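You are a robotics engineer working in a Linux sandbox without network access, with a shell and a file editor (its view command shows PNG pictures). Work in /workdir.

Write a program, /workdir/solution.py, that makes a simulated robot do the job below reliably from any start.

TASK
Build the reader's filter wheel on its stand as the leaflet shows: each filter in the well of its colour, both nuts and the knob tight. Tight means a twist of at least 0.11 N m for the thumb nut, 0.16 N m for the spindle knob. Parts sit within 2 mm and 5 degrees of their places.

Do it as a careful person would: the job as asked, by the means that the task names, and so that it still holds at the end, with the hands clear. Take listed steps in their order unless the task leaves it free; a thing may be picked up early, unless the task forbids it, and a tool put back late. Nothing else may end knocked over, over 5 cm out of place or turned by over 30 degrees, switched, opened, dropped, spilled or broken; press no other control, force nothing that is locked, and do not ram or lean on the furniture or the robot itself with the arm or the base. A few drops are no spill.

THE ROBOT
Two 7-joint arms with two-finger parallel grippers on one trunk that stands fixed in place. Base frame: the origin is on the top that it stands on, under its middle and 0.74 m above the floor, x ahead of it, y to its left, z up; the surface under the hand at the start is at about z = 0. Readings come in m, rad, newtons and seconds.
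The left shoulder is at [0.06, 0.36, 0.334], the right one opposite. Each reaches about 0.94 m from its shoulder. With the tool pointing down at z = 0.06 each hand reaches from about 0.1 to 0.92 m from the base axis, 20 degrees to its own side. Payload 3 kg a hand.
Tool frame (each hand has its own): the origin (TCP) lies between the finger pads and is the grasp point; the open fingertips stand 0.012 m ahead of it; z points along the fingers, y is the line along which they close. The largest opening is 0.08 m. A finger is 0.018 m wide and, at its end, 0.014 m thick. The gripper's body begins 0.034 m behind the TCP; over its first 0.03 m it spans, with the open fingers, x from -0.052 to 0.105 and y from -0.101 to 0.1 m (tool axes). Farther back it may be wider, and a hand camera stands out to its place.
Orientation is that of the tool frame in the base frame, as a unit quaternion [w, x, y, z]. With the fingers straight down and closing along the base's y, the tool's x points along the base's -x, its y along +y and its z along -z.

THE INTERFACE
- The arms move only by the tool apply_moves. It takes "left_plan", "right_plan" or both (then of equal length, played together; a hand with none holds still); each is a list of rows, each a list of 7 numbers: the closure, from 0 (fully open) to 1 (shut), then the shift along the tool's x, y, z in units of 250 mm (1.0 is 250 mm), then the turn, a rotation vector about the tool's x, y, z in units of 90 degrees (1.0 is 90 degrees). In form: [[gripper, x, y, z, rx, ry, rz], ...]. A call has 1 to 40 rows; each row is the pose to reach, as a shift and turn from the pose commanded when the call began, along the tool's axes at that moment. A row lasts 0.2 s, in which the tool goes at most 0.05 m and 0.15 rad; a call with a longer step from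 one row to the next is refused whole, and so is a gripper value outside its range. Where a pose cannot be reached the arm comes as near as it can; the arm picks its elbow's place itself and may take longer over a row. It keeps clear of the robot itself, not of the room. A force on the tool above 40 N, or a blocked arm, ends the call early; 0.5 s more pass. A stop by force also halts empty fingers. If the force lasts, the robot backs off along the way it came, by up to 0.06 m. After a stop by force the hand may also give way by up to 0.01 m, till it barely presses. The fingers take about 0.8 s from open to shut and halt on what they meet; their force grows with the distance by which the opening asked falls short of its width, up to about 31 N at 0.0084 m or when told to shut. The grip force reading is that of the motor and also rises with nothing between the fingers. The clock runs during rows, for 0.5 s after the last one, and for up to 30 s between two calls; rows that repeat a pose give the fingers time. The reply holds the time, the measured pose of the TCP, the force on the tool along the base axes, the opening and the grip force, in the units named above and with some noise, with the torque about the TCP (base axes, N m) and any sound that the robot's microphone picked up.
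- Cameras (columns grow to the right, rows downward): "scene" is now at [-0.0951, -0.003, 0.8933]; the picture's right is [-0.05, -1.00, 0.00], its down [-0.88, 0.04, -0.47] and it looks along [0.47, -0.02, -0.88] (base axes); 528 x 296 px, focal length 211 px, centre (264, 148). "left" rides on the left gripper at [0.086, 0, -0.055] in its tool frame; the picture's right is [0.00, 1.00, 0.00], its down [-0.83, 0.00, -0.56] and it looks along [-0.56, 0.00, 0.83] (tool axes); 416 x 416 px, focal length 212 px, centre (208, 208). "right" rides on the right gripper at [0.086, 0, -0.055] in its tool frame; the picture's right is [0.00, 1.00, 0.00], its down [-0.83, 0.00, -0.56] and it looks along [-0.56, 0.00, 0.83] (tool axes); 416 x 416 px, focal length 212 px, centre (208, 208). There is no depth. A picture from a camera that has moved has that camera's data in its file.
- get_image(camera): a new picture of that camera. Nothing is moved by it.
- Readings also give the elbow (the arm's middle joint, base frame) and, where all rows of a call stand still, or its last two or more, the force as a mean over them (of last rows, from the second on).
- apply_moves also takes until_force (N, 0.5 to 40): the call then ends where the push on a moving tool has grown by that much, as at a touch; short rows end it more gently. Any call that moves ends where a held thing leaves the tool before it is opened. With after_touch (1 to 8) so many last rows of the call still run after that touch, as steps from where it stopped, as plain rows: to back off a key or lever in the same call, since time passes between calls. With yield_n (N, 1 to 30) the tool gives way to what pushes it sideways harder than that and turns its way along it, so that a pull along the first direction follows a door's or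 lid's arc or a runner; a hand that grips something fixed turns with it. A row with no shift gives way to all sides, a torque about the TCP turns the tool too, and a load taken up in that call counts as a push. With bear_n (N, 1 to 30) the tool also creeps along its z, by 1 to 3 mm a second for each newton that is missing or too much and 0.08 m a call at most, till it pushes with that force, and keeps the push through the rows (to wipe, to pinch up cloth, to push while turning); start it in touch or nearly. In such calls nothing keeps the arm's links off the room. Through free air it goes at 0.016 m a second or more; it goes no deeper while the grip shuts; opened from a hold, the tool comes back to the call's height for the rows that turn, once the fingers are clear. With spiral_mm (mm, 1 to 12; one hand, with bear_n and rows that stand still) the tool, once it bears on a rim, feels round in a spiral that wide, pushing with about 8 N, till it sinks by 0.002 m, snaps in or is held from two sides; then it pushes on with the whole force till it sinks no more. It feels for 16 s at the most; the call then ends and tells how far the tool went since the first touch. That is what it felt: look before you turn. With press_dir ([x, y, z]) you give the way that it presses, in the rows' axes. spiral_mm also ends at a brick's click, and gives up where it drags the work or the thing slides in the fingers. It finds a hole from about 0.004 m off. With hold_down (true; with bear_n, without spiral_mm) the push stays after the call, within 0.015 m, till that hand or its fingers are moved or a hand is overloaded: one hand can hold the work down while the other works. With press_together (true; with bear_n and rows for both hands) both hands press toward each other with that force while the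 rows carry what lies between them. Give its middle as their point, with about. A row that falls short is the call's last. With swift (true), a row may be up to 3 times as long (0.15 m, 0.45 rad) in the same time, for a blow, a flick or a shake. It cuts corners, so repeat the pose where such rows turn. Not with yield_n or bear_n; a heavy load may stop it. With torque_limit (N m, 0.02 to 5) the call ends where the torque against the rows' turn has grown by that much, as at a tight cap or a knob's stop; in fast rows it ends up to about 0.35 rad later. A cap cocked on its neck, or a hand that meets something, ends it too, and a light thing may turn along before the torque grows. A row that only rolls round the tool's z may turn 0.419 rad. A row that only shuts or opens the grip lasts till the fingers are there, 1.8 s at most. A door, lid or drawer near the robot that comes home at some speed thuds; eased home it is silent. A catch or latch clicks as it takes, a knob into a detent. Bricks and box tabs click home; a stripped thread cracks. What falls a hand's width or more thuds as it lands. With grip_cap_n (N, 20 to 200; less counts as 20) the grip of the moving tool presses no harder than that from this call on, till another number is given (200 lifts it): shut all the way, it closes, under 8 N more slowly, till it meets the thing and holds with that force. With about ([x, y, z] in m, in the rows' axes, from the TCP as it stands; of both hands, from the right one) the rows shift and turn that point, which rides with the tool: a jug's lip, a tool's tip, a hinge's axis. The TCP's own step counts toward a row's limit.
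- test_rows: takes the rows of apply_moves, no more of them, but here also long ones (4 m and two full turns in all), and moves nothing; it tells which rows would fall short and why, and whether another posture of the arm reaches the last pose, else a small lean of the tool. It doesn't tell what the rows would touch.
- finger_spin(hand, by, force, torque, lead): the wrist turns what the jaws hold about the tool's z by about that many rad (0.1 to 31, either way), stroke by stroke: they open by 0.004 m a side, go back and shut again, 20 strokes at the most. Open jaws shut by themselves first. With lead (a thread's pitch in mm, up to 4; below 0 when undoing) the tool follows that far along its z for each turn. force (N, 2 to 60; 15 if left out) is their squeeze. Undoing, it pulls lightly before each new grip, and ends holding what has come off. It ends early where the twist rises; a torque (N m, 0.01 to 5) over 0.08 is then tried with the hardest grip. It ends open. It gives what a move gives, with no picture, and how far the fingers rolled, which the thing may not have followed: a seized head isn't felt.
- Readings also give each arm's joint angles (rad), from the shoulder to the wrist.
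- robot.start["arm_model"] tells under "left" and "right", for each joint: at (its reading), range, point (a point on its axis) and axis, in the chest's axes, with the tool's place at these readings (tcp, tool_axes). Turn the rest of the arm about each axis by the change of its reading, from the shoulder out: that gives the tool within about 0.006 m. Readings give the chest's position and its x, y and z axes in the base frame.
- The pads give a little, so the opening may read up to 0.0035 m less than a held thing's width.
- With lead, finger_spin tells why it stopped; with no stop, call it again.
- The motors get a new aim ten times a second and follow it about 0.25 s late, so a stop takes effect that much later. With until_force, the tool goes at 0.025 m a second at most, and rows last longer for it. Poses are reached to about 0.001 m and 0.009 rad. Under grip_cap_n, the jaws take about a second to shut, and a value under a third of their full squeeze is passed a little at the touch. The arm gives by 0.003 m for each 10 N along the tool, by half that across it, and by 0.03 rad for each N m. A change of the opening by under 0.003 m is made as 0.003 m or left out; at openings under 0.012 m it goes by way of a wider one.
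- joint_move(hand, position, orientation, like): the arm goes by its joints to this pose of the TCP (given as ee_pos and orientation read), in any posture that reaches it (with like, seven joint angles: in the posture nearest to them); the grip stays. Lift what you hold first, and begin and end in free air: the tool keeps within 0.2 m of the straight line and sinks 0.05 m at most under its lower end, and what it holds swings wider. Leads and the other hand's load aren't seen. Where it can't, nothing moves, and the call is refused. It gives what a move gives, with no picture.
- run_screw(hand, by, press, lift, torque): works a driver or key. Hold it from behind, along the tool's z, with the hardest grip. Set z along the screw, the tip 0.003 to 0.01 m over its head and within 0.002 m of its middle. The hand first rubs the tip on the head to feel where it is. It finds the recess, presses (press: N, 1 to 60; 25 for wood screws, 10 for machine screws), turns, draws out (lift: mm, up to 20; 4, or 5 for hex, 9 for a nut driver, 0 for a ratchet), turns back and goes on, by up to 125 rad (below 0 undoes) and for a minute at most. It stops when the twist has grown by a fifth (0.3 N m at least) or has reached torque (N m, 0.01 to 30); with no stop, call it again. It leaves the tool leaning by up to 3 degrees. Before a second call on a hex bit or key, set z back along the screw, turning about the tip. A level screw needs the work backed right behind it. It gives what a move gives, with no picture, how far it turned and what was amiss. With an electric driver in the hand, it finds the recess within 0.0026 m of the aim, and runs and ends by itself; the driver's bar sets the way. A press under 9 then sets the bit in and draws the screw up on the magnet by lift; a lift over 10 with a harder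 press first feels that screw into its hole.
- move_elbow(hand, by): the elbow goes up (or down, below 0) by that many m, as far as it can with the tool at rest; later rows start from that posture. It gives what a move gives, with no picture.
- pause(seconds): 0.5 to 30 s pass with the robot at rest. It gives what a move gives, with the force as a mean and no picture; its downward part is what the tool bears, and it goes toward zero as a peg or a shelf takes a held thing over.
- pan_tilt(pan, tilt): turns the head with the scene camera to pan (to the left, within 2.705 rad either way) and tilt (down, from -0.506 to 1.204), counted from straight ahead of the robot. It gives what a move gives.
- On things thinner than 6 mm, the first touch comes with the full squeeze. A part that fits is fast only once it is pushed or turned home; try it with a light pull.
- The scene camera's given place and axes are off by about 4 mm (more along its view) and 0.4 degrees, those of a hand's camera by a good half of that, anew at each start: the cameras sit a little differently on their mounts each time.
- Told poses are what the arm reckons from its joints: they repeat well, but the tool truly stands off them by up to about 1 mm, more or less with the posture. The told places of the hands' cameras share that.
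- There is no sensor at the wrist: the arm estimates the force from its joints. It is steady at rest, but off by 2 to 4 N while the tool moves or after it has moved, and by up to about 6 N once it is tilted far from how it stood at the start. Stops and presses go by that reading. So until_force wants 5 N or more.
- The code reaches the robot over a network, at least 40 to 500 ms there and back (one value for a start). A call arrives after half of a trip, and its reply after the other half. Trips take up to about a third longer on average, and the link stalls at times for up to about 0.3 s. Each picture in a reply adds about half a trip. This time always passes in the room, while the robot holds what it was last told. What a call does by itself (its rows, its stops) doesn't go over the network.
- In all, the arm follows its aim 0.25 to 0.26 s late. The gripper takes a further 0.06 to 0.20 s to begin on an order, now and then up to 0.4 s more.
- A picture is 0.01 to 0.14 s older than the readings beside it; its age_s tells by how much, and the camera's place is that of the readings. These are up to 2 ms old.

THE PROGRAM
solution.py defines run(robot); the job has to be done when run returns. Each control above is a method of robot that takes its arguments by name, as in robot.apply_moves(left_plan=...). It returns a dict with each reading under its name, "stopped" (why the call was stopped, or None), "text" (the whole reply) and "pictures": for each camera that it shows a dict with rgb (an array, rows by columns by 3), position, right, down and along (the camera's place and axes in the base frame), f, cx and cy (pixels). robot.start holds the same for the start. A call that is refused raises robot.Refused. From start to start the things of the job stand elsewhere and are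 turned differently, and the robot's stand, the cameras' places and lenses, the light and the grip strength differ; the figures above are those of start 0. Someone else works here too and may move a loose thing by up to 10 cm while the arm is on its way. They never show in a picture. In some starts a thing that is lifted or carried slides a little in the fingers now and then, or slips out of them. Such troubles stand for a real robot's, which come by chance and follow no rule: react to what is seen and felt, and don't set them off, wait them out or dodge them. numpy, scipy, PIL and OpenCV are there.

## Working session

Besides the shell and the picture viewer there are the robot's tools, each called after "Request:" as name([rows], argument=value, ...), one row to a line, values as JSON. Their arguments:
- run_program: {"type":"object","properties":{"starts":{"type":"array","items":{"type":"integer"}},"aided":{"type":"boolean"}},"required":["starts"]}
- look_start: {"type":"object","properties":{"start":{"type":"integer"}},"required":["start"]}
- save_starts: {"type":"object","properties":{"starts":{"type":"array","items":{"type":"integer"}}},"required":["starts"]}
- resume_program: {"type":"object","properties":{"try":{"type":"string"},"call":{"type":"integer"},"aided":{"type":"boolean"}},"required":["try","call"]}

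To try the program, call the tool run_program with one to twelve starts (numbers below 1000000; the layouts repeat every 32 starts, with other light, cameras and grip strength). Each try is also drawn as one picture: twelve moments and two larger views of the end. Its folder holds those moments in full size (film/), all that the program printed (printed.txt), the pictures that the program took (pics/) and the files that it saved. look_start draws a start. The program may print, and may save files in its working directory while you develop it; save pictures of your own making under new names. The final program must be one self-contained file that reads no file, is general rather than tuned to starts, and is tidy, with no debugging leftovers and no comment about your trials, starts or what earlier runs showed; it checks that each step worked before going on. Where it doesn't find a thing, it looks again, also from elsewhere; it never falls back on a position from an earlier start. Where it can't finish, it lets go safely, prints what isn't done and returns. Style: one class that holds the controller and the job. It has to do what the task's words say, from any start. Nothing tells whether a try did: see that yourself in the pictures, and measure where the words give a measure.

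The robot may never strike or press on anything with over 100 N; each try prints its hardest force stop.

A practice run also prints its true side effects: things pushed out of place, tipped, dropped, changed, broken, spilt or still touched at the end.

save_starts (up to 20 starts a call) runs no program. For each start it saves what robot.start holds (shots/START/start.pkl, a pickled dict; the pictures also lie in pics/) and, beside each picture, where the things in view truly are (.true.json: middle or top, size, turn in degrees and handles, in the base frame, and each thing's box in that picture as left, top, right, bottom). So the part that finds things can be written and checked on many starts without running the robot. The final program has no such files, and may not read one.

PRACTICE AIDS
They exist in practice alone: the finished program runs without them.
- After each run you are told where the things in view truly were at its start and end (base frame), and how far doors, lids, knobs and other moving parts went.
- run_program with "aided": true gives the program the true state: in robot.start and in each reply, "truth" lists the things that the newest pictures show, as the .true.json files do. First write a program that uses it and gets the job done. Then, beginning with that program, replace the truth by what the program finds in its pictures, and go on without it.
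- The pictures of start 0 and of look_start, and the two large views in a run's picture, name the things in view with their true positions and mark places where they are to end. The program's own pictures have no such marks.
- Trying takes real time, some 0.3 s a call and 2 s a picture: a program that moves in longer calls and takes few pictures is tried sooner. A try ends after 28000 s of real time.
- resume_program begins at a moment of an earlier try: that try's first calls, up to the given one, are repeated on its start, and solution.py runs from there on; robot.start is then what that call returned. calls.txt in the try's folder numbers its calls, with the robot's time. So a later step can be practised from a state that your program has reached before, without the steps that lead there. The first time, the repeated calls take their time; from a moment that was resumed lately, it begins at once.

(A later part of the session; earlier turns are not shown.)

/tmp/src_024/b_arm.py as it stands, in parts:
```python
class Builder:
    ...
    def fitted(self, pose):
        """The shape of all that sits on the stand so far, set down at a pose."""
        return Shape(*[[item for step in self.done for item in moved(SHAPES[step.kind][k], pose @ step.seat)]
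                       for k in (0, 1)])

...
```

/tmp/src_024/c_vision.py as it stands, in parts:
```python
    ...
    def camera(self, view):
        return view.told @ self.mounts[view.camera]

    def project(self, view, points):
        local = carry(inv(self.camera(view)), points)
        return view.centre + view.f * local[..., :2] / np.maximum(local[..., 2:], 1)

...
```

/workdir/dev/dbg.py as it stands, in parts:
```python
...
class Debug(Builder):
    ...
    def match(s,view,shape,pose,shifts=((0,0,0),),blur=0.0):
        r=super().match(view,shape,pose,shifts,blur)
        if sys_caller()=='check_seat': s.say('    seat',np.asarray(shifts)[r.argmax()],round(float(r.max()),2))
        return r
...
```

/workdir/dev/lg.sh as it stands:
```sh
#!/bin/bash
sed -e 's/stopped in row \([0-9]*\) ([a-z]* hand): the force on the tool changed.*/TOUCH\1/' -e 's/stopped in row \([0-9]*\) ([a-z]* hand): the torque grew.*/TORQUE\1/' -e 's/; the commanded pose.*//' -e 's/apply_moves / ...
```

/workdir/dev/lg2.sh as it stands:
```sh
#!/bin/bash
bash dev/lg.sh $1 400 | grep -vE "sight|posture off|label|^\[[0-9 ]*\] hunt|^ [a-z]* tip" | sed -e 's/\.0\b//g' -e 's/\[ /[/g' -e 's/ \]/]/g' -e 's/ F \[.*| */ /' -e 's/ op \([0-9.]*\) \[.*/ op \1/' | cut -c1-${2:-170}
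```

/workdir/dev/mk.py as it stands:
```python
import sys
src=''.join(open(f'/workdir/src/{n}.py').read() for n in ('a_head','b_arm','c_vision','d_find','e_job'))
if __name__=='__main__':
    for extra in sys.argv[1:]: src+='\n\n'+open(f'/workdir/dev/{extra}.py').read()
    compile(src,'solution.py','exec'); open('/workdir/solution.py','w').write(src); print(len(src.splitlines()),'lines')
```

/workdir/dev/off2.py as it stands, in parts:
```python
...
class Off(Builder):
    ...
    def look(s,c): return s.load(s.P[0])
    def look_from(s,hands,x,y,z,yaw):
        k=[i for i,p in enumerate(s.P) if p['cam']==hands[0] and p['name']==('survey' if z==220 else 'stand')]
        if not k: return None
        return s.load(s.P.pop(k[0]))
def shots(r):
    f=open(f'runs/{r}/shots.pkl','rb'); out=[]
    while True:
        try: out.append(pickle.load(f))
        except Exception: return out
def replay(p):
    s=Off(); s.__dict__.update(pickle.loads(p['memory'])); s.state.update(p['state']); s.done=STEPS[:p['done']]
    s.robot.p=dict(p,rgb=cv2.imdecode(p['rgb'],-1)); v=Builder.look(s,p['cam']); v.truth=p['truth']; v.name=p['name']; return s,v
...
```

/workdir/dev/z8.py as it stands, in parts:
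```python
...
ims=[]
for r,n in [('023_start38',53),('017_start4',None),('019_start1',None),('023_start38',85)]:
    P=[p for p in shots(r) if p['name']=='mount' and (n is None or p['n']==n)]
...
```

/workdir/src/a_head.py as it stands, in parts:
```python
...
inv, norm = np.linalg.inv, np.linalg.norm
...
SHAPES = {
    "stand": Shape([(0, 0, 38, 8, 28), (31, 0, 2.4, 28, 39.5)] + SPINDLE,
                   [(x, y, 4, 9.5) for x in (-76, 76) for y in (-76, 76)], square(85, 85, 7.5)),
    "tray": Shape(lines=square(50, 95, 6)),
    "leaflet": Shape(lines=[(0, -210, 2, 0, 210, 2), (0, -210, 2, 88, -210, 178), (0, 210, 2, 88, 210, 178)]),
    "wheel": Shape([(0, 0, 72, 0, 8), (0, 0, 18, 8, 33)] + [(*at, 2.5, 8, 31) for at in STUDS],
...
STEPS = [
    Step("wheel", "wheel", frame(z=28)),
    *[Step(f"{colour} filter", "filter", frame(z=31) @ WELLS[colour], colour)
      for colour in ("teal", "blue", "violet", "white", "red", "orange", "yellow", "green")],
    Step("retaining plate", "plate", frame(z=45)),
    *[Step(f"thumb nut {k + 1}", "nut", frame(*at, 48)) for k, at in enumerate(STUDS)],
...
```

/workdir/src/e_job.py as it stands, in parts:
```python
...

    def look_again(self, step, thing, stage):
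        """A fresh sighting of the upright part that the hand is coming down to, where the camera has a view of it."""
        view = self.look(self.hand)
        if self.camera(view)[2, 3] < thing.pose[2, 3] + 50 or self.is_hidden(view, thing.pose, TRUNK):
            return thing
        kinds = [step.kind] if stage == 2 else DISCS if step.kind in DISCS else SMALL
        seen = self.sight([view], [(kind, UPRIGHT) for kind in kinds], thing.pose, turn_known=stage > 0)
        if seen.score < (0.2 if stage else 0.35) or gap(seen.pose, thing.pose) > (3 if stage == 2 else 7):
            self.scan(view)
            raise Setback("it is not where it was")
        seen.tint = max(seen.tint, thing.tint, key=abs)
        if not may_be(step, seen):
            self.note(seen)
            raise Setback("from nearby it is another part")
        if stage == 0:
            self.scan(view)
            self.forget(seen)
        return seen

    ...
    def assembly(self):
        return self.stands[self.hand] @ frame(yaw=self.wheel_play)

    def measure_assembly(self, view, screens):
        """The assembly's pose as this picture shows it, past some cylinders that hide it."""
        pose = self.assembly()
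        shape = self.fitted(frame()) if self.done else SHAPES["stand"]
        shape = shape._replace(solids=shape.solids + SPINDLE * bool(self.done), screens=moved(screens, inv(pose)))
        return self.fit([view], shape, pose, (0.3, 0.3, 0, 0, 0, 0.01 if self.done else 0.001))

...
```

Request:
run_program(starts=[0,9,12,15], aided=true)

```text
start 0: the program ran to its end; ended at 1059 s after 343 calls; force stops 0; side effects: none; picture: runs/025_start0/film.png
truly, at the start (base frame, m): filter wheel middle [0.262, 0.15, 0.017], turned 157.0 degrees; optical filter middle [0.191, -0.1, 0.007], turned 121.0 degrees; optical filter middle [0.423, -0.268, 0.007], turned -132.0 degrees; optical filter middle [0.198, -0.247, 0.007], turned 71.0 degrees; optical filter middle [0.453, -0.189, 0.007], turned 47.0 degrees; optical filter middle [0.244, -0.454, 0.007], turned -144.0 degrees; optical filter middle [0.429, -0.36, 0.007], turned 171.0 degrees; optical filter middle [0.199, -0.339, 0.007], turned 50.0 degrees; optical filter middle [0.461, -0.093, 0.007], turned -24.0 degrees; retaining plate middle [0.535, 0.355, 0.008], turned 68.0 degrees; drive pulley middle [0.548, -0.372, 0.007], turned -92.0 degrees; thumb nut middle [0.424, 0.087, 0.007], turned -12.0 degrees; thumb nut middle [0.469, -0.003, 0.007], turned -77.0 degrees; spindle knob middle [0.414, -0.476, 0.01], turned -120.0 degrees; filter holder middle [0.305, -0.28, 0.004], turned -90.0 degrees; leaflet middle [0.617, -0.042, 0.133], turned -88.0 degrees
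truly, at the end (base frame, m): filter wheel middle [0.284, -0.022, 0.066], turned -130.0 degrees; optical filter middle [0.191, -0.1, 0.007], turned 121.0 degrees; optical filter middle [0.423, -0.268, 0.007], turned -132.0 degrees; optical filter middle [0.198, -0.247, 0.007], turned 71.0 degrees; optical filter middle [0.453, -0.189, 0.007], turned 47.0 degrees; optical filter middle [0.429, -0.36, 0.007], turned 171.0 degrees; optical filter middle [0.199, -0.339, 0.007], turned 50.0 degrees; optical filter middle [0.461, -0.093, 0.007], turned -24.0 degrees; retaining plate middle [0.535, 0.355, 0.008], turned 68.0 degrees; drive pulley middle [0.548, -0.372, 0.007], turned -92.0 degrees; thumb nut middle [0.469, -0.003, 0.007], turned -77.0 degrees; spindle knob middle [0.414, -0.476, 0.01], turned -120.0 degrees; filter holder middle [0.305, -0.28, 0.004], turned -90.0 degrees
     hunt [ 400.  -380.3] 0.1s
[224 651]     hunt [ 420. -400.] 5.5s
[226 666]     hunt [ 420.6 -450.8] 2.2s
[228 675]     hunt [ 420.2 -450. ] 8.9s 
         wheel tip0 white [ 317.5 -149.8    3.4] yaw 111 slant 33 score 0.76 TRUE []
[228 675]    inspect wheel tip0 white [ 317.5 -149.8    3.4] yaw 111 slant 33 score 0.76 TRUE []
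[241 708]    -> None
wheel: the wheel is nowhere to be seen; trying again.
[241 708] == wheel
[243 715]     hunt [ 317.2 -149.4] 4.8s
[245 727]     hunt [ 317.5 -150. ] 1.5s
[247 736]     hunt [ 220.1 -200. ] 3.1s
[250 747]     hunt [ 219.3 -200.1] 3.3s
[252 758]     hunt [ 420.1 -199.8] 0.1s
[255 765]     hunt [ 420.3 -200.1] 4.5s
[258 778]     hunt [259.9 -30. ] 6.2s
[261 792]     hunt [379.9 -19.7] 6.5s 
         wheel tip0 white [684.2 291.1  39. ] yaw 30 slant 30 score 0.49 TRUE []
[261 792]    inspect wheel tip0 white [684.2 291.1  39. ] yaw 30 slant 30 score 0.49 TRUE []
[265 807]    -> None
[268 814]     hunt [219.6  -0.3] 4.0s 
         wheel tip0 white [293.6 -26.5  49. ] yaw 139 slant 31 score 0.47 TRUE [('wheel', [284.0, -22.0, 66.0], -130.0, 39)]
[268 814]    inspect wheel tip0 white [293.6 -26.5  49. ] yaw 139 slant 31 score 0.47 TRUE [('wheel', [284.0, -22.0, 66.0], -130.0, 39)]
[281 837]    -> None
[283 850]     hunt [220.   -0.1] 7.7s 
         wheel tip0 white [549.9 371.2 -19.1] yaw 12 slant 4 score 0.41 TRUE []
[283 850]    inspect wheel tip0 white [549.9 371.2 -19.1] yaw 12 slant 4 score 0.41 TRUE []
[296 881]    -> None
[299 891]     hunt [420.   -0.2] 2.0s
[302 900]     hunt [420.1   0.4] 1.9s
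[304 908]     hunt [ 400. -381.] 0.1s
[306 915]     hunt [ 420.1 -400. ] 7.5s
[308 933]     hunt [ 420.6 -450.3] 2.1s
[310 941]     hunt [ 420.1 -450. ] 7.0s 
         wheel tip0 white [ 314.9 -132.    -5.6] yaw 120 slant 31 score 0.62 TRUE []
[310 941]    inspect wheel tip0 white [ 314.9 -132.    -5.6] yaw 120 slant 31 score 0.62 TRUE []
[323 973]    -> None
[326 988]     hunt [220.6 200.3] 4.2s 
         wheel tip0 white [292.5 -32.8  48. ] yaw 140 slant 35 score 0.69 TRUE [('wheel', [284.0, -22.0, 66.0], -130.0, 39)]
[329 1001]     hunt [220.9 199.6] 3.4s
[332 1012]     hunt [420.7 199.9] 7.0s
[335 1025]     hunt [419.7 200.1] 2.1s
[338 1036]     hunt [420.2 359.3] 1.8s
[340 1044]     hunt [420.  360.4] 2.1s
[342 1051]     hunt [420.1 450. ] 4.4s
Stopped: the wheel is nowhere to be seen. Not done: wheel, teal filter, violet filter, red filter, yellow filter, retaining plate, thumb nut 1, drive pulley, spindle knob.

start 9: the program ran to its end; ended at 1362 s after 625 calls; force stops 0; side effects: none; picture: runs/025_start9/film.png
truly, at the start (base frame, m): filter wheel middle [0.225, 0.262, 0.017], turned 170.0 degrees; optical filter middle [0.428, -0.394, 0.007], turned -104.0 degrees; optical filter middle [0.48, 0.009, 0.007], turned -52.0 degrees; optical filter middle [0.398, -0.484, 0.007], turned 64.0 degrees; retaining plate middle [0.437, 0.32, 0.008], turned 173.0 degrees; drive pulley middle [0.453, -0.08, 0.007], turned -170.0 degrees; thumb nut middle [0.471, -0.208, 0.007], turned 55.0 degrees; spindle knob middle [0.494, -0.286, 0.01], turned 86.0 degrees; leaflet middle [0.634, -0.055, 0.133], turned -90.0 degrees
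truly, at the end (base frame, m): filter wheel middle [0.33, -0.055, 0.045], turned -90.0 degrees; optical filter middle [0.198, 0.016, 0.007], turned -106.0 degrees; optical filter middle [0.31, -0.007, 0.038], turned -112.0 degrees; optical filter middle [0.235, -0.511, 0.007], turned -107.0 degrees; optical filter middle [0.378, -0.036, 0.038], turned -59.0 degrees; optical filter middle [0.349, -0.103, 0.038], turned 101.0 degrees; optical filter middle [0.174, -0.178, 0.007], turned 131.0 degrees; optical filter middle [0.282, -0.075, 0.038], turned -35.0 degrees; retaining plate middle [0.33, -0.055, 0.053], turned 89.0 degrees; drive pulley middle [0.33, -0.055, 0.069], turned 45.0 degrees; thumb nut middle [0.471, -0.208, 0.007], turned 55.0 degrees; thumb nut middle [0.329, -0.118, 0.055], turned 150.0 degrees; spindle knob middle [0.33, -0.055, 0.086], turned -154.0 degrees; filter holder middle [0.305, -0.28, 0.004], turned -90.0 degrees
0.79 lean -0.00 tip 0 True w 32 op 46 [ 0.15  0.08  0.02  2.6  -0.01  0.47 -0.61]
[592 1254]     sight knob 0 white 0.02/-151 [ 494.62 -284.92] yaw 0.0 score 0.82 tcp [ 495.  -284.7  130.3]
[594 1256]     sight knob 0 white 0.04/-163 [ 494.3 -285.2] yaw -0.0 score 0.66 tcp [ 495.  -285.    40.6]
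[595 1258]      apply_moves {'until_force': 15} [ 494.5 -285.6   16.8] F [1.2, 0.3, 0.6] T 0.13 w 0.0458  |  
[596 1258]     sight knob 0 white 0.04/-165 [ 494.06 -284.88] yaw -0.0 score 0.59 tcp [ 494.5 -285.6   16.8]
[602 1265]     grasp [-0.22  0.   16.8 ] w 30.4 [-0.16  0.43 -0.  ] [-0.  0. -0.] 0.67 [-0.71  0.43  0.3 ] [ 0.16 -0.8   0.01] 0.65
[602 1265]     assembly [ 0.74  0.33 -0.66]
[603 1266]     insert [330.07 -53.87  99.29] now [ 0.3   0.13 -8.31 -0.88  4.13 -7.37]
[604 1268]      apply_moves {'until_force': 15} [330.4 -54.3  99.4] F [-0.8, 0.6, -0.4] T 0.05 w 0.0304  | stopped in row 4 (right hand): the force on the tool changed by as much as was asked; the commanded pose now lies on the row's line, as far along as the tool got 
[605 1271]      apply_moves {'torque_limit': 0.4} [330.2 -53.9  98.7] F [-0.1, -0.3, 0.7] T 0.0 w 0.0304  |  
[607 1280]      apply_moves {'torque_limit': 0.4} [330.3 -54.   98.4] F [-0.2, 0.7, -0.6] T -0.11 w 0.031  |  
[609 1288]      apply_moves {'torque_limit': 0.4} [330.3 -53.9  97.3] F [-0.8, -0.4, -0.7] T 0.07 w 0.0304  |  
[611 1296]      apply_moves {'torque_limit': 0.4} [330.7 -54.2  96.3] F [2.9, -2.9, -0.7] T 0.01 w 0.0308  |  
[613 1305]      apply_moves {'torque_limit': 0.4} [329.9 -53.7  95.6] F [-0.8, 0.8, -1.1] T 0.09 w 0.0308  |  
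[615 1313]      apply_moves {'torque_limit': 0.4} [329.9 -53.8  94.7] F [-0.5, 0.5, 0.0] T 0.06 w 0.0304  |  
[617 1321]      apply_moves {'torque_limit': 0.4} [330.5 -54.2  94. ] F [-1.2, -1.5, 0.3] T 0.03 w 0.031  |  
[619 1328]      apply_moves {'torque_limit': 0.4} [330.1 -54.4  93.3] F [0.4, 0.6, -0.2] T -0.09 w 0.0308  |  
[620 1344]      finger_spin {'hand': 'right', 'by': 8, 'force': 30, 'lead': 1.0, 'torque': 0.20800000000000002} [330.2 -54.1  92.8] F [0.4, -0.1, -0.1] T -0.1 w 0.0486 1.501 | the twist at the wrist rose to the torque asked for 
[621 1357]      finger_spin {'hand': 'right', 'by': 8, 'force': 30, 'lead': 0.01, 'torque': 0.20800000000000002} [330.1 -54.2  92.8] F [-1.2, -0.5, -0.7] T 0.06 w 0.0476 0.0 | the twist at the wrist rose to the torque asked for 
[624 1359]     assembly [ 0.27  0.21 -0.58]
[624 1359]     seat [0. 0. 0.] 0.69
The filter wheel is built.

start 12: the program ran to its end; ended at 1263 s after 633 calls; force stops 0; side effects: none; picture: runs/025_start12/film.png
truly, at the start (base frame, m): filter wheel middle [0.277, 0.279, 0.017], turned 79.0 degrees; optical filter middle [0.417, -0.281, 0.007], turned -17.0 degrees; optical filter middle [0.451, -0.139, 0.007], turned -45.0 degrees; optical filter middle [0.406, -0.337, 0.007], turned 0.0 degrees; optical filter middle [0.158, -0.122, 0.007], turned -82.0 degrees; optical filter middle [0.192, 0.035, 0.007], turned 91.0 degrees; optical filter middle [0.399, -0.179, 0.007], turned -178.0 degrees; optical filter middle [0.134, -0.233, 0.007], turned 136.0 degrees; optical filter middle [0.394, -0.233, 0.007], turned -141.0 degrees; retaining plate middle [0.487, 0.393, 0.008], turned -130.0 degrees; drive pulley middle [0.465, 0.057, 0.007], turned -26.0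 degrees; thumb nut middle [0.495, -0.003, 0.007], turned 30.0 degrees; spindle knob middle [0.511, -0.214, 0.01], turned -62.0 degrees; leaflet middle [0.634, 0.045, 0.133], turned -90.0 degrees; filter holder middle [0.305, -0.18, 0.004], turned -90.0 degrees
truly, at the end (base frame, m): filter wheel middle [0.33, 0.045, 0.045], turned -91.0 degrees; optical filter middle [0.417, -0.281, 0.007], turned -17.0 degrees; optical filter middle [0.31, 0.093, 0.038], turned -99.0 degrees; optical filter middle [0.406, -0.337, 0.007], turned 0.0 degrees; optical filter middle [0.192, 0.034, 0.007], turned 93.0 degrees; optical filter middle [0.349, -0.003, 0.038], turned -140.0 degrees; optical filter middle [0.134, -0.233, 0.007], turned 136.0 degrees; optical filter middle [0.281, 0.026, 0.038], turned -28.0 degrees; retaining plate middle [0.33, 0.045, 0.053], turned 89.0 degrees; drive pulley middle [0.33, 0.045, 0.069], turned 180.0 degrees; thumb nut middle [0.329, -0.018, 0.055], turned -78.0 degrees; spindle knob middle [0.33, 0.045, 0.086], turned -45.0 degrees; filter holder middle [0.305, -0.18, 0.004], turned -90.0 degrees
 510.8  -214.36   17.  ] yaw -0.00 lean -0.00 tip 0 True w 32 op 46 [ 0.31  0.15 -0.    2.49  0.    0.5   0.31]
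[598 1154]     sight knob 0 white 0.06/-166 [ 510.29 -213.26] yaw -0.0 score 0.50 tcp [ 511.1 -215.4  130. ]
[600 1156]     sight knob 0 white 0.05/179 [ 511.58 -214.29] yaw -0.0 score 0.48 tcp [ 510.1 -212.2   41.2]
[601 1158]      apply_moves {'until_force': 15} [ 510.9 -214.9   16.5] F [0.3, 0.6, -2.7] T 0.06 w 0.0449  |  
[602 1158]     sight knob 0 white 0.05/-140 [ 511.07 -214.23] yaw -0.0 score 0.37 tcp [ 510.9 -214.9   16.5]
[608 1164]     grasp [-0.17  0.   16.5 ] w 30.900000000000002 [ 0.88 -0.74  0.  ] [-0. -0. -0.] 0.6 [ 0.6  -0.57  0.04] [-0.63 -1.07  0.01] 0.6
[608 1164]     assembly [ 0.21  0.2  -0.74]
[609 1164]     insert [330.43  45.21  99.01] now [ 0.88  0.34 -8.19 -4.71  5.19  2.25]
[610 1166]      apply_moves {'until_force': 15} [330.9  45.1  99.2] F [1.2, -0.4, -0.7] T 0.09 w 0.0311  |  
[611 1167]      apply_moves {'torque_limit': 0.4} [330.8  44.4  99. ] F [2.7, -5.0, 1.5] T 0.01 w 0.0309  |  
[613 1175]      apply_moves {'torque_limit': 0.4} [329.8  44.9  97.8] F [-2.1, 1.8, -0.6] T -0.01 w 0.0304  |  
[615 1184]      apply_moves {'torque_limit': 0.4} [329.9  44.9  97.5] F [-2.9, 3.7, -0.5] T 0.03 w 0.0304  |  
[617 1192]      apply_moves {'torque_limit': 0.4} [329.7  45.1  96.6] F [-2.4, 0.2, -0.5] T -0.01 w 0.0304  |  
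[619 1200]      apply_moves {'torque_limit': 0.4} [329.7  44.8  95.8] F [-3.6, 0.8, -1.3] T 0.02 w 0.0306  |  
[621 1208]      apply_moves {'torque_limit': 0.4} [329.9  45.   95.1] F [-3.5, -1.5, -0.5] T 0.02 w 0.0309  |  
[623 1216]      apply_moves {'torque_limit': 0.4} [330.   44.9  94.2] F [-3.4, 0.0, -1.3] T 0.05 w 0.0311  |  
[625 1223]      apply_moves {'torque_limit': 0.4} [329.9  44.9  94.1] F [-4.6, -0.2, -0.8] T -0.01 w 0.0308  |  
[627 1230]      apply_moves {'torque_limit': 0.4} [330.   45.4  92.9] F [-0.9, 5.5, -2.1] T 0.01 w 0.0303  |  
[628 1245]      finger_spin {'hand': 'right', 'by': 8, 'force': 30, 'lead': 1.0, 'torque': 0.20800000000000002} [330.1  44.8  92.7] F [-0.1, 0.6, -0.5] T 0.1 w 0.0474 1.518 | the twist at the wrist rose to the torque asked for 
[629 1258]      finger_spin {'hand': 'right', 'by': 8, 'force': 30, 'lead': 1.0, 'torque': 0.20800000000000002} [330.1  44.8  92.5] F [1.3, -0.5, -0.8] T 0.07 w 0.0474 0.017 | the twist at the wrist rose to the torque asked for 
[632 1260]     assembly [ 0.11 -0.04 -0.73]
[632 1260]     seat [0. 0. 0.] 0.57
The filter wheel is built.

start 15: the program ran to its end; ended at 1481 s after 666 calls; force stops 0; side effects: none; picture: runs/025_start15/film.png
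truly, at the start (base frame, m): filter wheel middle [0.264, 0.213, 0.017], turned 42.0 degrees; optical filter middle [0.5, -0.31, 0.007], turned 127.0 degrees; optical filter middle [0.485, -0.079, 0.007], turned -135.0 degrees; optical filter middle [0.454, -0.001, 0.007], turned -93.0 degrees; optical filter middle [0.45, -0.174, 0.007], turned 167.0 degrees; retaining plate middle [0.622, 0.299, 0.008], turned -155.0 degrees; drive pulley middle [0.127, -0.196, 0.007], turned -177.0 degrees; thumb nut middle [0.443, -0.283, 0.007], turned -12.0 degrees; spindle knob middle [0.467, -0.229, 0.01], turned -7.0 degrees; leaflet middle [0.634, -0.055, 0.133], turned -90.0 degrees; filter holder middle [0.305, -0.28, 0.004], turned -90.0 degrees
truly, at the end (base frame, m): filter wheel middle [0.33, -0.055, 0.045], turned -90.0 degrees; optical filter middle [0.334, -0.484, 0.007], turned 95.0 degrees; optical filter middle [0.31, -0.007, 0.038], turned 149.0 degrees; optical filter middle [0.378, -0.035, 0.038], turned 34.0 degrees; optical filter middle [0.485, -0.079, 0.007], turned -135.0 degrees; optical filter middle [0.35, -0.103, 0.038], turned -26.0 degrees; optical filter middle [0.362, -0.41, 0.007], turned 21.0 degrees; optical filter middle [0.281, -0.075, 0.039], turned -156.0 degrees; retaining plate middle [0.33, -0.055, 0.054], turned 91.0 degrees; drive pulley middle [0.33, -0.055, 0.069], turned 31.0 degrees; thumb nut middle [0.396, -0.514, 0.007], turned -29.0 degrees; thumb nut middle [0.33, -0.118, 0.055], turned -67.0 degrees; spindle knob middle [0.33, -0.055, 0.086], turned -5.0 degrees; filter holder middle [0.305, -0.28, 0.004], turned -90.0 degrees
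right [ 466.83 -228.72   17.  ] yaw 0.26 lean 0.00 tip 0 True w 32 op 46 [ 0.27  0.04  0.04  2.64 -0.01  0.46  0.05]
[631 1368]     sight knob 0 white 0.04/-177 [ 466.75 -228.82] yaw -0.0 score 0.61 tcp [ 466.9 -229.1  130.7]
[633 1371]     sight knob 0 white 0.04/-149 [ 467.45 -228.71] yaw 0.0 score 0.57 tcp [ 466.6 -228.3   40.3]
[634 1374]      apply_moves {'until_force': 15} [ 467.7 -228.6   17.4] F [-1.1, -1.1, 2.7] T 0.1 w 0.0457  |  
[635 1374]     sight knob 0 white 0.05/-157 [ 467.44 -228.7 ] yaw 0.0 score 0.46 tcp [ 467.7 -228.6   17.4]
[641 1380]     grasp [ 0.28  0.   17.4 ] w 30.700000000000003 [ 0.23  0.31 -0.  ] [0. 0. 0.] 0.61 [-0.22  0.07 -0.01] [ 0.98 -1.39 -0.01] 0.63
[641 1380]     assembly [-0.29  0.29  0.49]
[642 1381]     insert [330.51 -55.38  99.89] now [-0.87 -0.58 -8.51 -0.8   5.94 -1.99]
[643 1383]      apply_moves {'until_force': 15} [330.2 -55.  100.1] F [-0.9, -1.8, 3.6] T -0.02 w 0.0307  |  
[644 1384]      apply_moves {'torque_limit': 0.4} [330.2 -55.1  99.9] F [-0.8, -2.3, 6.5] T 0.09 w 0.0307  |  
[646 1393]      apply_moves {'torque_limit': 0.4} [329.9 -55.1  97.6] F [-1.9, -0.4, 3.3] T -0.01 w 0.0307  |  
[648 1402]      apply_moves {'torque_limit': 0.4} [329.7 -55.   97. ] F [-3.8, -0.4, 1.2] T -0.01 w 0.0305  |  
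[650 1410]      apply_moves {'torque_limit': 0.4} [329.7 -55.   96.5] F [-4.2, -1.3, 1.1] T -0.06 w 0.031  |  
[652 1418]      apply_moves {'torque_limit': 0.4} [330.  -55.1  96.1] F [3.2, 0.1, 4.5] T -0.07 w 0.0307  |  
[654 1427]      apply_moves {'torque_limit': 0.4} [330.2 -55.1  95.2] F [5.0, 0.5, 0.7] T 0.03 w 0.0305  |  
[656 1435]      apply_moves {'torque_limit': 0.4} [329.8 -55.3  93.6] F [-0.6, -0.9, 3.2] T -0.01 w 0.031  |  
[658 1443]      apply_moves {'torque_limit': 0.4} [329.7 -54.7  92.9] F [-4.4, 0.6, 2.0] T -0.04 w 0.031  |  
[660 1448]      apply_moves {'torque_limit': 0.4} [329.7 -54.3  93. ] F [0.1, -1.5, 1.3] T -0.05 w 0.031  |  
[661 1463]      finger_spin {'hand': 'right', 'by': 8, 'force': 30, 'lead': 0.01, 'torque': 0.20800000000000002} [329.5 -54.9  92.5] F [-1.1, 0.2, 2.4] T -0.06 w 0.0475 1.484 | the twist at the wrist rose to the torque asked for 
[662 1476]      finger_spin {'hand': 'right', 'by': 8, 'force': 30, 'lead': 0.01, 'torque': 0.20800000000000002} [330.  -54.8  92.5] F [-0.2, -0.2, 1.6] T 0.06 w 0.0475 0.017 | the twist at the wrist rose to the torque asked for 
[665 1478]     assembly [-0.27  0.24  0.58]
[665 1478]     seat [0. 0. 0.] 0.63
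The filter wheel is built.
```

```bash
cd /workdir; for s in 0 9 12 15; do echo "=== $s"; bash dev/lg2.sh 025_start$s 190 | grep -E "DROPPED|trying again|->|Stopped|PRETEND|'by': -20|Making|sound" | grep -v "dropped on purpose"; done
```

```text
=== 0
[55 104] DROPPED wheel [310.3 -59.9 130.4] [('wheel', [284, -22, 66], 39)]
[80 175] -> None
[132 362] -> None
wheel: the wheel is nowhere to be seen; trying again.
[167 466] -> None
[186 523] -> None
[205 577] -> None
[241 708] -> None
wheel: the wheel is nowhere to be seen; trying again.
[265 807] -> None
[281 837] -> None
[296 881] -> None
[323 973] -> None
Stopped: the wheel is nowhere to be seen. Not done: wheel, teal filter, violet filter, red filter, yellow filter, retaining plate, thumb nut 1, drive pulley, spindle knob.
=== 9
[55 106] DROPPED wheel [311.5 -50.8 130.1] [('wheel', [247, -79, 39], 19)]
[70 141] -> wheel tip0 white [252.9 -76.2 23.8] yaw -161 slant 19 score 0.73 TRUE [('wheel', [247, -79, 39], -70, 19)]
wheel: it lay askew and has to be laid flat first; trying again.
[100 194] -> wheel tip0 white [270.4 152.6 0.] yaw 60 slant 0 score 0.80 TRUE [('wheel', [271, 151, 17], 150, 0)]
[116 222] DROPPED wheel [301.6 26.2 130.] [('wheel', [300, 35, 32], 13)]
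[133 256] -> wheel tip0 white [301.6 32. 17.] yaw 179 slant 13 score 0.76 TRUE [('wheel', [300, 35, 32], -91, 13)]
wheel: it lay askew and has to be laid flat first; trying again.
[162 304] -> wheel tip0 white [300.5 152. 0.] yaw 180 slant 0 score 0.82 TRUE [('wheel', [301, 151, 17], -90, 0)]
red filter: it has to be taken again with an upright hand; trying again.
[285 465] DROPPED retaining plate [328. -30.5 129.9] [('plate', [323, 18, 45], 28)]
[300 492] -> plate tip0 white [322.6 15.7 39.3] yaw -13 slant 28 score 0.58 TRUE [('plate', [323, 18, 45], 76, 28)]
retaining plate: it lay askew and has to be laid flat first; trying again.
[328 539] -> plate tip0 white [329.6 150.5 0.] yaw 150 slant 0 score 0.77 TRUE [('plate', [330, 149, 8], 60, 0)]
[343 566] DROPPED retaining plate [330.3 46.4 130.] [('plate', [330, 77, 37], 25)]
[358 599] -> plate tip0 white [330.2 74.6 30.4] yaw 179 slant 25 score 0.58 TRUE [('plate', [330, 77, 37], 89, 25)]
retaining plate: it lay askew and has to be laid flat first; trying again.
[387 648] -> plate tip0 white [330. 150.1 0.] yaw -120 slant 0 score 0.77 TRUE [('plate', [330, 149, 8], 150, 0)]
thumb nut 1: it has to be taken again with an upright hand; trying again.
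[455 812] PRETEND LOOSE
thumb nut 1: it does not get tight; trying again.
[467 898] finger_spin {'hand': 'left', 'by': -20, 'force': 30, 'lead': -0.8} [331.5 -117.8 65.9] 
[468 972] finger_spin {'hand': 'left', 'by': -20, 'force': 30, 'lead': -0.8} [331.1 -117.8 68.4] 
[469 1002] finger_spin {'hand': 'left', 'by': -20, 'force': 30, 'lead': -0.8} [331.9 -117.1 73.6] it has come off its thread and is still held 
[511 1122] DROPPED drive pulley [302.6 -63.1 129.8] [('pulley', [294, -69, 62], 23)]
[534 1153] -> pulley tip0 white [296.1 -66.8 55.4] yaw -154 slant 23 score 0.72 TRUE [('filter', [282, -75, 38], -35, 0), ('pulley', [294, -69, 62], 161, 23)]
drive pulley: it lay askew and has to be laid flat first; trying again.
[570 1217] -> pulley tip0 white [181.8 -90.8 0.] yaw -60 slant 0 score 0.66 TRUE [('pulley', [181, -91, 7], -103, 0)]
=== 12
[57 100] DROPPED wheel [312.7 55.1 129.9] [('wheel', [274, 32, 46], 25)]
[74 132] -> wheel tip0 white [281.6 33.1 31.4] yaw -148 slant 27 score 0.52 TRUE [('wheel', [274, 32, 46], -56, 25)]
wheel: it lay askew and has to be laid flat first; trying again.
[103 175] -> wheel tip0 white [270.4 239.6 0.] yaw -176 slant 0 score 0.76 TRUE [('wheel', [270, 240, 17], -86, 0)]
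[119 198] DROPPED wheel [337.9 130. 129.6] [('wheel', [340, 137, 33], 13)]
[136 232] -> wheel tip0 white [339.6 134. 15.5] yaw 179 slant 13 score 0.66 TRUE [('wheel', [340, 137, 33], -91, 13)]
wheel: it lay askew and has to be laid flat first; trying again.
[165 276] -> wheel tip0 white [330.2 240. 0.] yaw 151 slant 0 score 0.75 TRUE [('wheel', [330, 240, 17], -119, 0)]
[274 405] DROPPED retaining plate [319.4 68. 129.9] [('plate', [206, 113, 26], 15)]
[289 427] -> plate tip0 white [330.2 44.7 33.7] yaw -91 slant 0 score 0.42 TRUE [('wheel', [330, 45, 45], -90, 0)]
retaining plate: the fingers did not get it; trying again.
[313 465] -> plate tip0 white [208. 111.5 18.8] yaw -2 slant 15 score 0.56 TRUE [('plate', [206, 113, 26], -92, 15)]
retaining plate: it lay askew and has to be laid flat first; trying again.
[344 510] -> plate tip0 white [210.4 240.3 0.] yaw 120 slant 0 score 0.70 TRUE [('plate', [210, 241, 8], -150, 0)]
[361 535] DROPPED retaining plate [305.6 141.3 129.9] [('plate', [311, 160, 32], 21)]
[377 566] -> plate tip0 white [310.7 157. 26.1] yaw 3 slant 21 score 0.52 TRUE [('plate', [311, 160, 32], -87, 21)]
retaining plate: it lay askew and has to be laid flat first; trying again.
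[405 610] -> plate tip0 white [300.1 240.4 0.] yaw -60 slant 0 score 0.65 TRUE [('plate', [300, 241, 8], -150, 0)]
[457 750] PRETEND LOOSE
thumb nut 1: it does not get tight; trying again.
[469 831] finger_spin {'hand': 'right', 'by': -20, 'force': 30, 'lead': -0.8} [330.4 -18.5 65.5] 
[470 902] finger_spin {'hand': 'right', 'by': -20, 'force': 30, 'lead': -0.8} [329. -18.6 66.3] 
[471 932] finger_spin {'hand': 'right', 'by': -20, 'force': 30, 'lead': -0.8} [328.9 -18.8 72.2] it has come off its thread and is still held 
[518 1051] DROPPED drive pulley [305. 61.8 130.1] [('pulley', [297, 68, 62], 20)]
[541 1076] -> pulley tip0 white [299.4 66.4 55.2] yaw 139 slant 22 score 0.62 TRUE [('pulley', [297, 68, 62], -26, 20)]
drive pulley: it lay askew and has to be laid flat first; trying again.
[577 1124] -> pulley tip0 white [180.4 119.8 0.] yaw 120 slant 0 score 0.63 TRUE [('pulley', [180, 120, 7], -45, 0)]
=== 15
[55 109] DROPPED wheel [309.8 -48.5 129.5] [('wheel', [304, -48, 82], 56)]
[72 149] -> wheel tip0 white [309.1 -104.3 25.2] yaw -135 slant 19 score 0.72 TRUE [('wheel', [308, -109, 40], -45, 19)]
wheel: it lay askew and has to be laid flat first; trying again.
[101 200] -> wheel tip0 white [299.2 150.2 0.] yaw -0 slant 0 score 0.81 TRUE [('wheel', [299, 150, 17], 90, 0)]
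[116 227] DROPPED wheel [279.6 14.1 130.1] [('wheel', [273, 51, 25], 6)]
[133 260] -> wheel tip0 white [272.4 48.3 9.5] yaw -178 slant 7 score 0.76 TRUE [('wheel', [273, 51, 25], -88, 6)]
wheel: it lay askew and has to be laid flat first; trying again.
[162 309] -> wheel tip0 white [269.3 150.9 0.] yaw -150 slant 0 score 0.83 TRUE [('wheel', [270, 151, 17], -60, 0)]
[272 454] DROPPED retaining plate [309.6 -69.1 130.1] [('plate', [216, -80, 32], 20)]
[295 503] -> None
[308 531] -> plate tip0 white [219.2 -80.7 24.9] yaw 1 slant 20 score 0.62 TRUE [('plate', [216, -80, 32], 91, 20)]
retaining plate: it lay askew and has to be laid flat first; trying again.
[337 580] -> plate tip0 white [179.2 120.5 0.] yaw 89 slant 0 score 0.75 TRUE [('plate', [179, 120, 8], -1, 0)]
[352 609] DROPPED retaining plate [249.2 -115.1 130.1] [('plate', [239, -125, 33], 21)]
[367 643] -> plate tip0 white [241.3 -124.3 26.] yaw 2 slant 21 score 0.62 TRUE [('plate', [239, -125, 33], 92, 21)]
retaining plate: it lay askew and has to be laid flat first; trying again.
[397 695] -> plate tip0 white [269.7 150.6 0.] yaw 30 slant 0 score 0.75 TRUE [('plate', [270, 150, 8], 120, 0)]
retaining plate: it slipped out of the fingers; trying again.
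[421 743] -> plate tip0 white [276.3 136.1 0.] yaw -139 slant 0 score 0.73 TRUE [('plate', [277, 136, 8], 131, 0)]
[475 897] PRETEND LOOSE
thumb nut 1: it does not get tight; trying again.
[487 979] finger_spin {'hand': 'right', 'by': -20, 'force': 30, 'lead': -0.8} [330. -118.7 66.9] 
[488 1052] finger_spin {'hand': 'right', 'by': -20, 'force': 30, 'lead': -0.8} [329. -118.5 69.2] 
[489 1082] finger_spin {'hand': 'right', 'by': -20, 'force': 30, 'lead': -0.8} [329.7 -119. 75.4] it has come off its thread and is still held 
drive pulley: it has to be taken again with an upright hand; trying again.
[550 1232] DROPPED drive pulley [304.1 -70.8 129.9] [('pulley', [298, -80, 64], 20)]
[573 1264] -> pulley tip0 white [298.6 -78.5 57.7] yaw -129 slant 21 score 0.77 TRUE [('filter', [281, -75, 39], -156, 27), ('pulley', [298, -80, 64], 178, 20)]
drive pulley: it lay askew and has to be laid flat first; trying again.
[609 1332] -> pulley tip0 white [181.4 -91.5 0.] yaw 90 slant 0 score 0.70 TRUE [('pulley', [181, -90, 7], 39, 0)]
```

```bash
cd /workdir; cat > dev/z18.py <<'EOF'
exec(open('dev/off2.py').read())
last=None
for p in shots('025_start15'):
    T=[((np.array(t['centre'])*1000).round().tolist(),t['tilt']) for t in p['truth'] or [] if t['name']=='optical filter' and norm(np.array(t['centre'][:2])*1000-(281,-75))<12]
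    if T and T!=last: print(p['n'],p['name'],p['tag'],T); last=T
EOF
python3 dev/z18.py; bash dev/lg2.sh 025_start15 170 | sed -n '/== red filter/,/== yellow/p'; bash dev/lg2.sh 025_start15 170 | awk '/^\[(42[1-9]|4[3-5][0-9]) /' | head -30
```

```text
232 mount red filter [([282.0, -75.0, 53.0], 1)]
237 check_seat red filter [([283.0, -75.0, 38.0], 0)]
272 carry_over retaining plate [([282.0, -76.0, 40.0], 25)]
352 carry_over retaining plate [([283.0, -75.0, 40.0], 24)]
388 look_round retaining plate [([282.0, -75.0, 40.0], 27)]
441 check_seat retaining plate [([281.0, -75.0, 40.0], 26)]
478 check_seat thumb nut 1 [([281.0, -75.0, 40.0], 27)]
495 mount thumb nut 1 [([281.0, -75.0, 40.0], 26)]
519 check_seat thumb nut 1 [([281.0, -75.0, 39.0], 27)]
627 check_seat drive pulley [([281.0, -75.0, 39.0], 26)]
[219 388] == red filter
[221 391] reach right [450.62 -175.1 19.5] yaw -0.79 lean 0.00 tip 0 True w 25 op 39
[225 396] {uf} [449.5 -173.6 20.] 
[232 402] grasp [-0.49 0. 20.] w 23.5 [0.06 -0.25 0.] [0. 0. -0.] 0.6 [0.44 -0.26 -0.14] [0.18 1.73 -0.02] 0.64
[232 402] assembly [-0.21 -0.05 0.58]
[233 404] insert [281.64 -74.83 50.99] now [0.3 -0.46 -12.2 1.41 -2.66 8.67]
[234 406] {uf} [282. -75.5 51.2] 
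[237 409] assembly [-0.45 -0.08 1.01]
[237 409] seat [0. 0. 0.] 0.72
[237 409] == yellow filter
[421 743] -> plate tip0 white [276.3 136.1 0.] yaw -139 slant 0 score 0.73 TRUE [('plate', [277, 136, 8], 131, 0)]
[423 753] reach right [276.34 136.06 17.5] yaw 2.82 lean 0.00 tip 0 True w 48 op 62
[427 758] {uf} [276.3 135.8 16.7] 
[434 765] grasp [-0.06 0. 16.7] w 47.5 [-0.32 -0.07 0.] [-0. -0. -0.11] 0.62 [-0.34 0.09 -0.12] [0.44 0.01 0.18] 0.63
[434 765] assembly [0.09 -0.31 0.98]
[435 767] insert [329.9 -54.88 61.57] now [0.3 0.63 -20.73 -1.32 -3.33 -4.72]
[436 769] {uf} [330.2 -54.6 63.4] 
[437 781] {'bear_n': 8, 'spiral_mm': 3} [330.5 -55.1 62.8] stopped in row 3 (right hand): it sank and bears again, or is held from two sides
[438 782] {uf} [330.5 -55.1 62.6] 
[441 785] assembly [-0.06 0.09 0.36]
[441 785] seat [0. 0. 1.5] 0.44
[441 785] == thumb nut 1
[443 788] reach right [442.2 -281.62 16.5] yaw 1.05 lean -0.00 tip 0 True w 20 op 34
[447 794] {uf} [442.7 -282.2 17.2] 
[454 801] grasp [0.11 0. 17.2] w 18.7 [-1.27 0.34 -0.] [-0. 0. -0.] 0.69 [-0.81 0.37 -0.19] [-0.12 1.09 -0.01] 0.73
[454 801] assembly [0.05 -0.22 -0.11]
[455 802] insert [329.12 -118.87 70.] now [-0.16 0.22 -11.41 0. -0. -2.52]
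[456 804] {uf} [329.3 -118.3 69.7] 
[457 806] {'torque_limit': 0.4} [329.5 -118.4 69.4] 
[459 815] {'torque_limit': 0.4} [329.6 -118.4 68.5] 
```

```bash
cd /workdir; cat > dev/z19.py <<'EOF'
exec(open('dev/off2.py').read())
def audit(s,v,done):
    s.done=done; s.hand=v.camera
    A=s.measure_assembly(v,[])
    return [s.match(v,SHAPES['filter']._replace(screens=s.fitted(inv(st.seat)).solids),A@st.seat,np.outer((-.5,0,.5),(0,0,1))).max() for st in done if st.kind=='filter']
for r in ('025_start15','025_start9','025_start12'):
  for p in shots(r):
    if p['done']==5 and p['name'] in('look_round','look_from','look_again') and not pickle.loads(p['memory'])['held']:
        s,v=replay(p); s.hand=v.camera
        px=s.project(v,s.assembly()[:3,3]+(0,0,40))
        if abs(px-208).max()<130: print(r,p['n'],p['name'],px.round(),round(norm(s.camera(v)[:3,3]-s.assembly()[:3,3])),np.array(audit(s,v,[STEPS[k] for k in (0,1,3,5,7)])))
for r in ('023_start8','023_start2','023_start11','023_start38'):
  for p in shots(r):
    if p['done']==8 and p['name']=='check_seat':
        s,v=replay(p); print(r,p['n'],np.array(audit(s,v,STEPS[:9])))
EOF
python3 dev/z19.py
```

```text
025_start15 274 look_from [203. 131.] 286 [ 0.54  0.71 -0.05  0.83]
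025_start15 299 look_round [224. 245.] 314 [0.73 0.76 0.17 0.76]
025_start15 302 look_round [ 86. 134.] 274 [0.8  0.75 0.18 0.83]
025_start15 308 look_round [305. 192.] 291 [0.8  0.77 0.19 0.76]
025_start15 311 look_again [226. 281.] 277 [0.58 0.02 0.12 0.81]
025_start15 337 look_round [320. 291.] 366 [0.78 0.26 0.09 0.  ]
025_start15 355 look_from [287. 166.] 313 [0.75 0.76 0.22 0.78]
025_start15 358 look_round [219. 244.] 315 [0.63 0.72 0.16 0.75]
025_start15 361 look_round [102. 181.] 290 [0.79 0.75 0.21 0.81]
025_start15 367 look_round [317. 146.] 276 [0.79 0.77 0.23 0.78]
025_start15 397 look_round [326. 281.] 351 [0.79 0.   0.   0.46]
025_start15 421 look_round [248. 299.] 351 [0.   0.79 0.38 0.5 ]
025_start9 287 look_from [222. 170.] 295 [0.41 0.02 0.72 0.71]
025_start9 290 look_round [160. 193.] 286 [ 0.26 -0.04  0.76  0.77]
025_start9 294 look_round [238.  93.] 255 [ 0.64 -0.07  0.83  0.81]
025_start9 297 look_round [268. 122.] 263 [0.45 0.03 0.75 0.86]
025_start9 300 look_round [241. 206.] 293 [ 0.39 -0.09  0.74  0.76]
025_start9 303 look_again [230. 258.] 245 [ 0.27 -0.03  0.26  0.87]
025_start9 305 look_again [238. 306.] 210 [0.15 0.11 0.01 0.7 ]
025_start9 307 look_again [241. 336.] 195 [ 0.01  0.01  0.34 -0.04]
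025_start9 328 look_round [279. 294.] 356 [0.4  0.78 0.81 0.  ]
025_start9 345 look_from [295. 155.] 306 [0.79 0.65 0.76 0.79]
025_start9 348 look_round [115. 213.] 309 [0.8  0.75 0.81 0.62]
025_start9 358 look_round [256. 243.] 323 [0.78 0.42 0.72 0.3 ]
025_start9 387 look_round [277. 294.] 356 [0.38 0.77 0.79 0.  ]
025_start9 390 look_again [330. 300.] 329 [0.82 0.   0.   0.92]
025_start12 276 look_from [188. 144.] 288 [0.77 0.68 0.43 0.83]
025_start12 279 look_round [209. 160.] 266 [0.69 0.6  0.47 0.71]
025_start12 283 look_round [206. 161.] 262 [0.78 0.7  0.63 0.72]
025_start12 286 look_round [207. 162.] 262 [0.71 0.59 0.64 0.86]
025_start12 289 look_round [207. 164.] 263 [0.63 0.66 0.69 0.79]
025_start12 292 look_again [206. 191.] 218 [0.73 0.77 0.75 0.8 ]
025_start12 294 look_again [205. 242.] 167 [0.44 0.06 0.69 0.79]
025_start12 296 look_again [204. 281.] 147 [0.29 0.35 0.75 0.83]
025_start12 301 look_from [207. 110.] 276 [0.78 0.61 0.52 0.73]
025_start12 304 look_round [105. 229.] 305 [0.52 0.77 0.79 0.78]
025_start12 344 look_round [215. 314.] 379 [0.72 0.74 0.7  0.46]
025_start12 363 look_from [260. 206.] 322 [0.78 0.3  0.69 0.72]
025_start12 365 look_from [131.  80.] 283 [0.79 0.32 0.76 0.79]
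025_start12 368 look_round [ 97. 182.] 283 [0.77 0.3  0.79 0.76]
025_start12 374 look_round [316.  85.] 255 [0.71 0.3  0.77 0.89]
025_start12 377 look_round [221. 246.] 310 [0.76 0.18 0.65 0.81]
025_start12 380 look_again [319.  89.] 241 [0.8  0.2  0.8  0.85]
025_start12 405 look_round [228. 302.] 353 [0.5  0.69 0.69 0.61]
023_start8 239 [0.79 0.78 0.74 0.83 0.76 0.83 0.84 0.69]
023_start2 236 [0.82 0.82 0.65 0.81 0.12 0.83 0.81 0.78]
023_start11 222 [0.69 0.72 0.65 0.78 0.76 0.79 0.71 0.53]
023_start38 337 [0.82 0.83 0.78 0.87 0.88 0.86 0.86 0.76]
```

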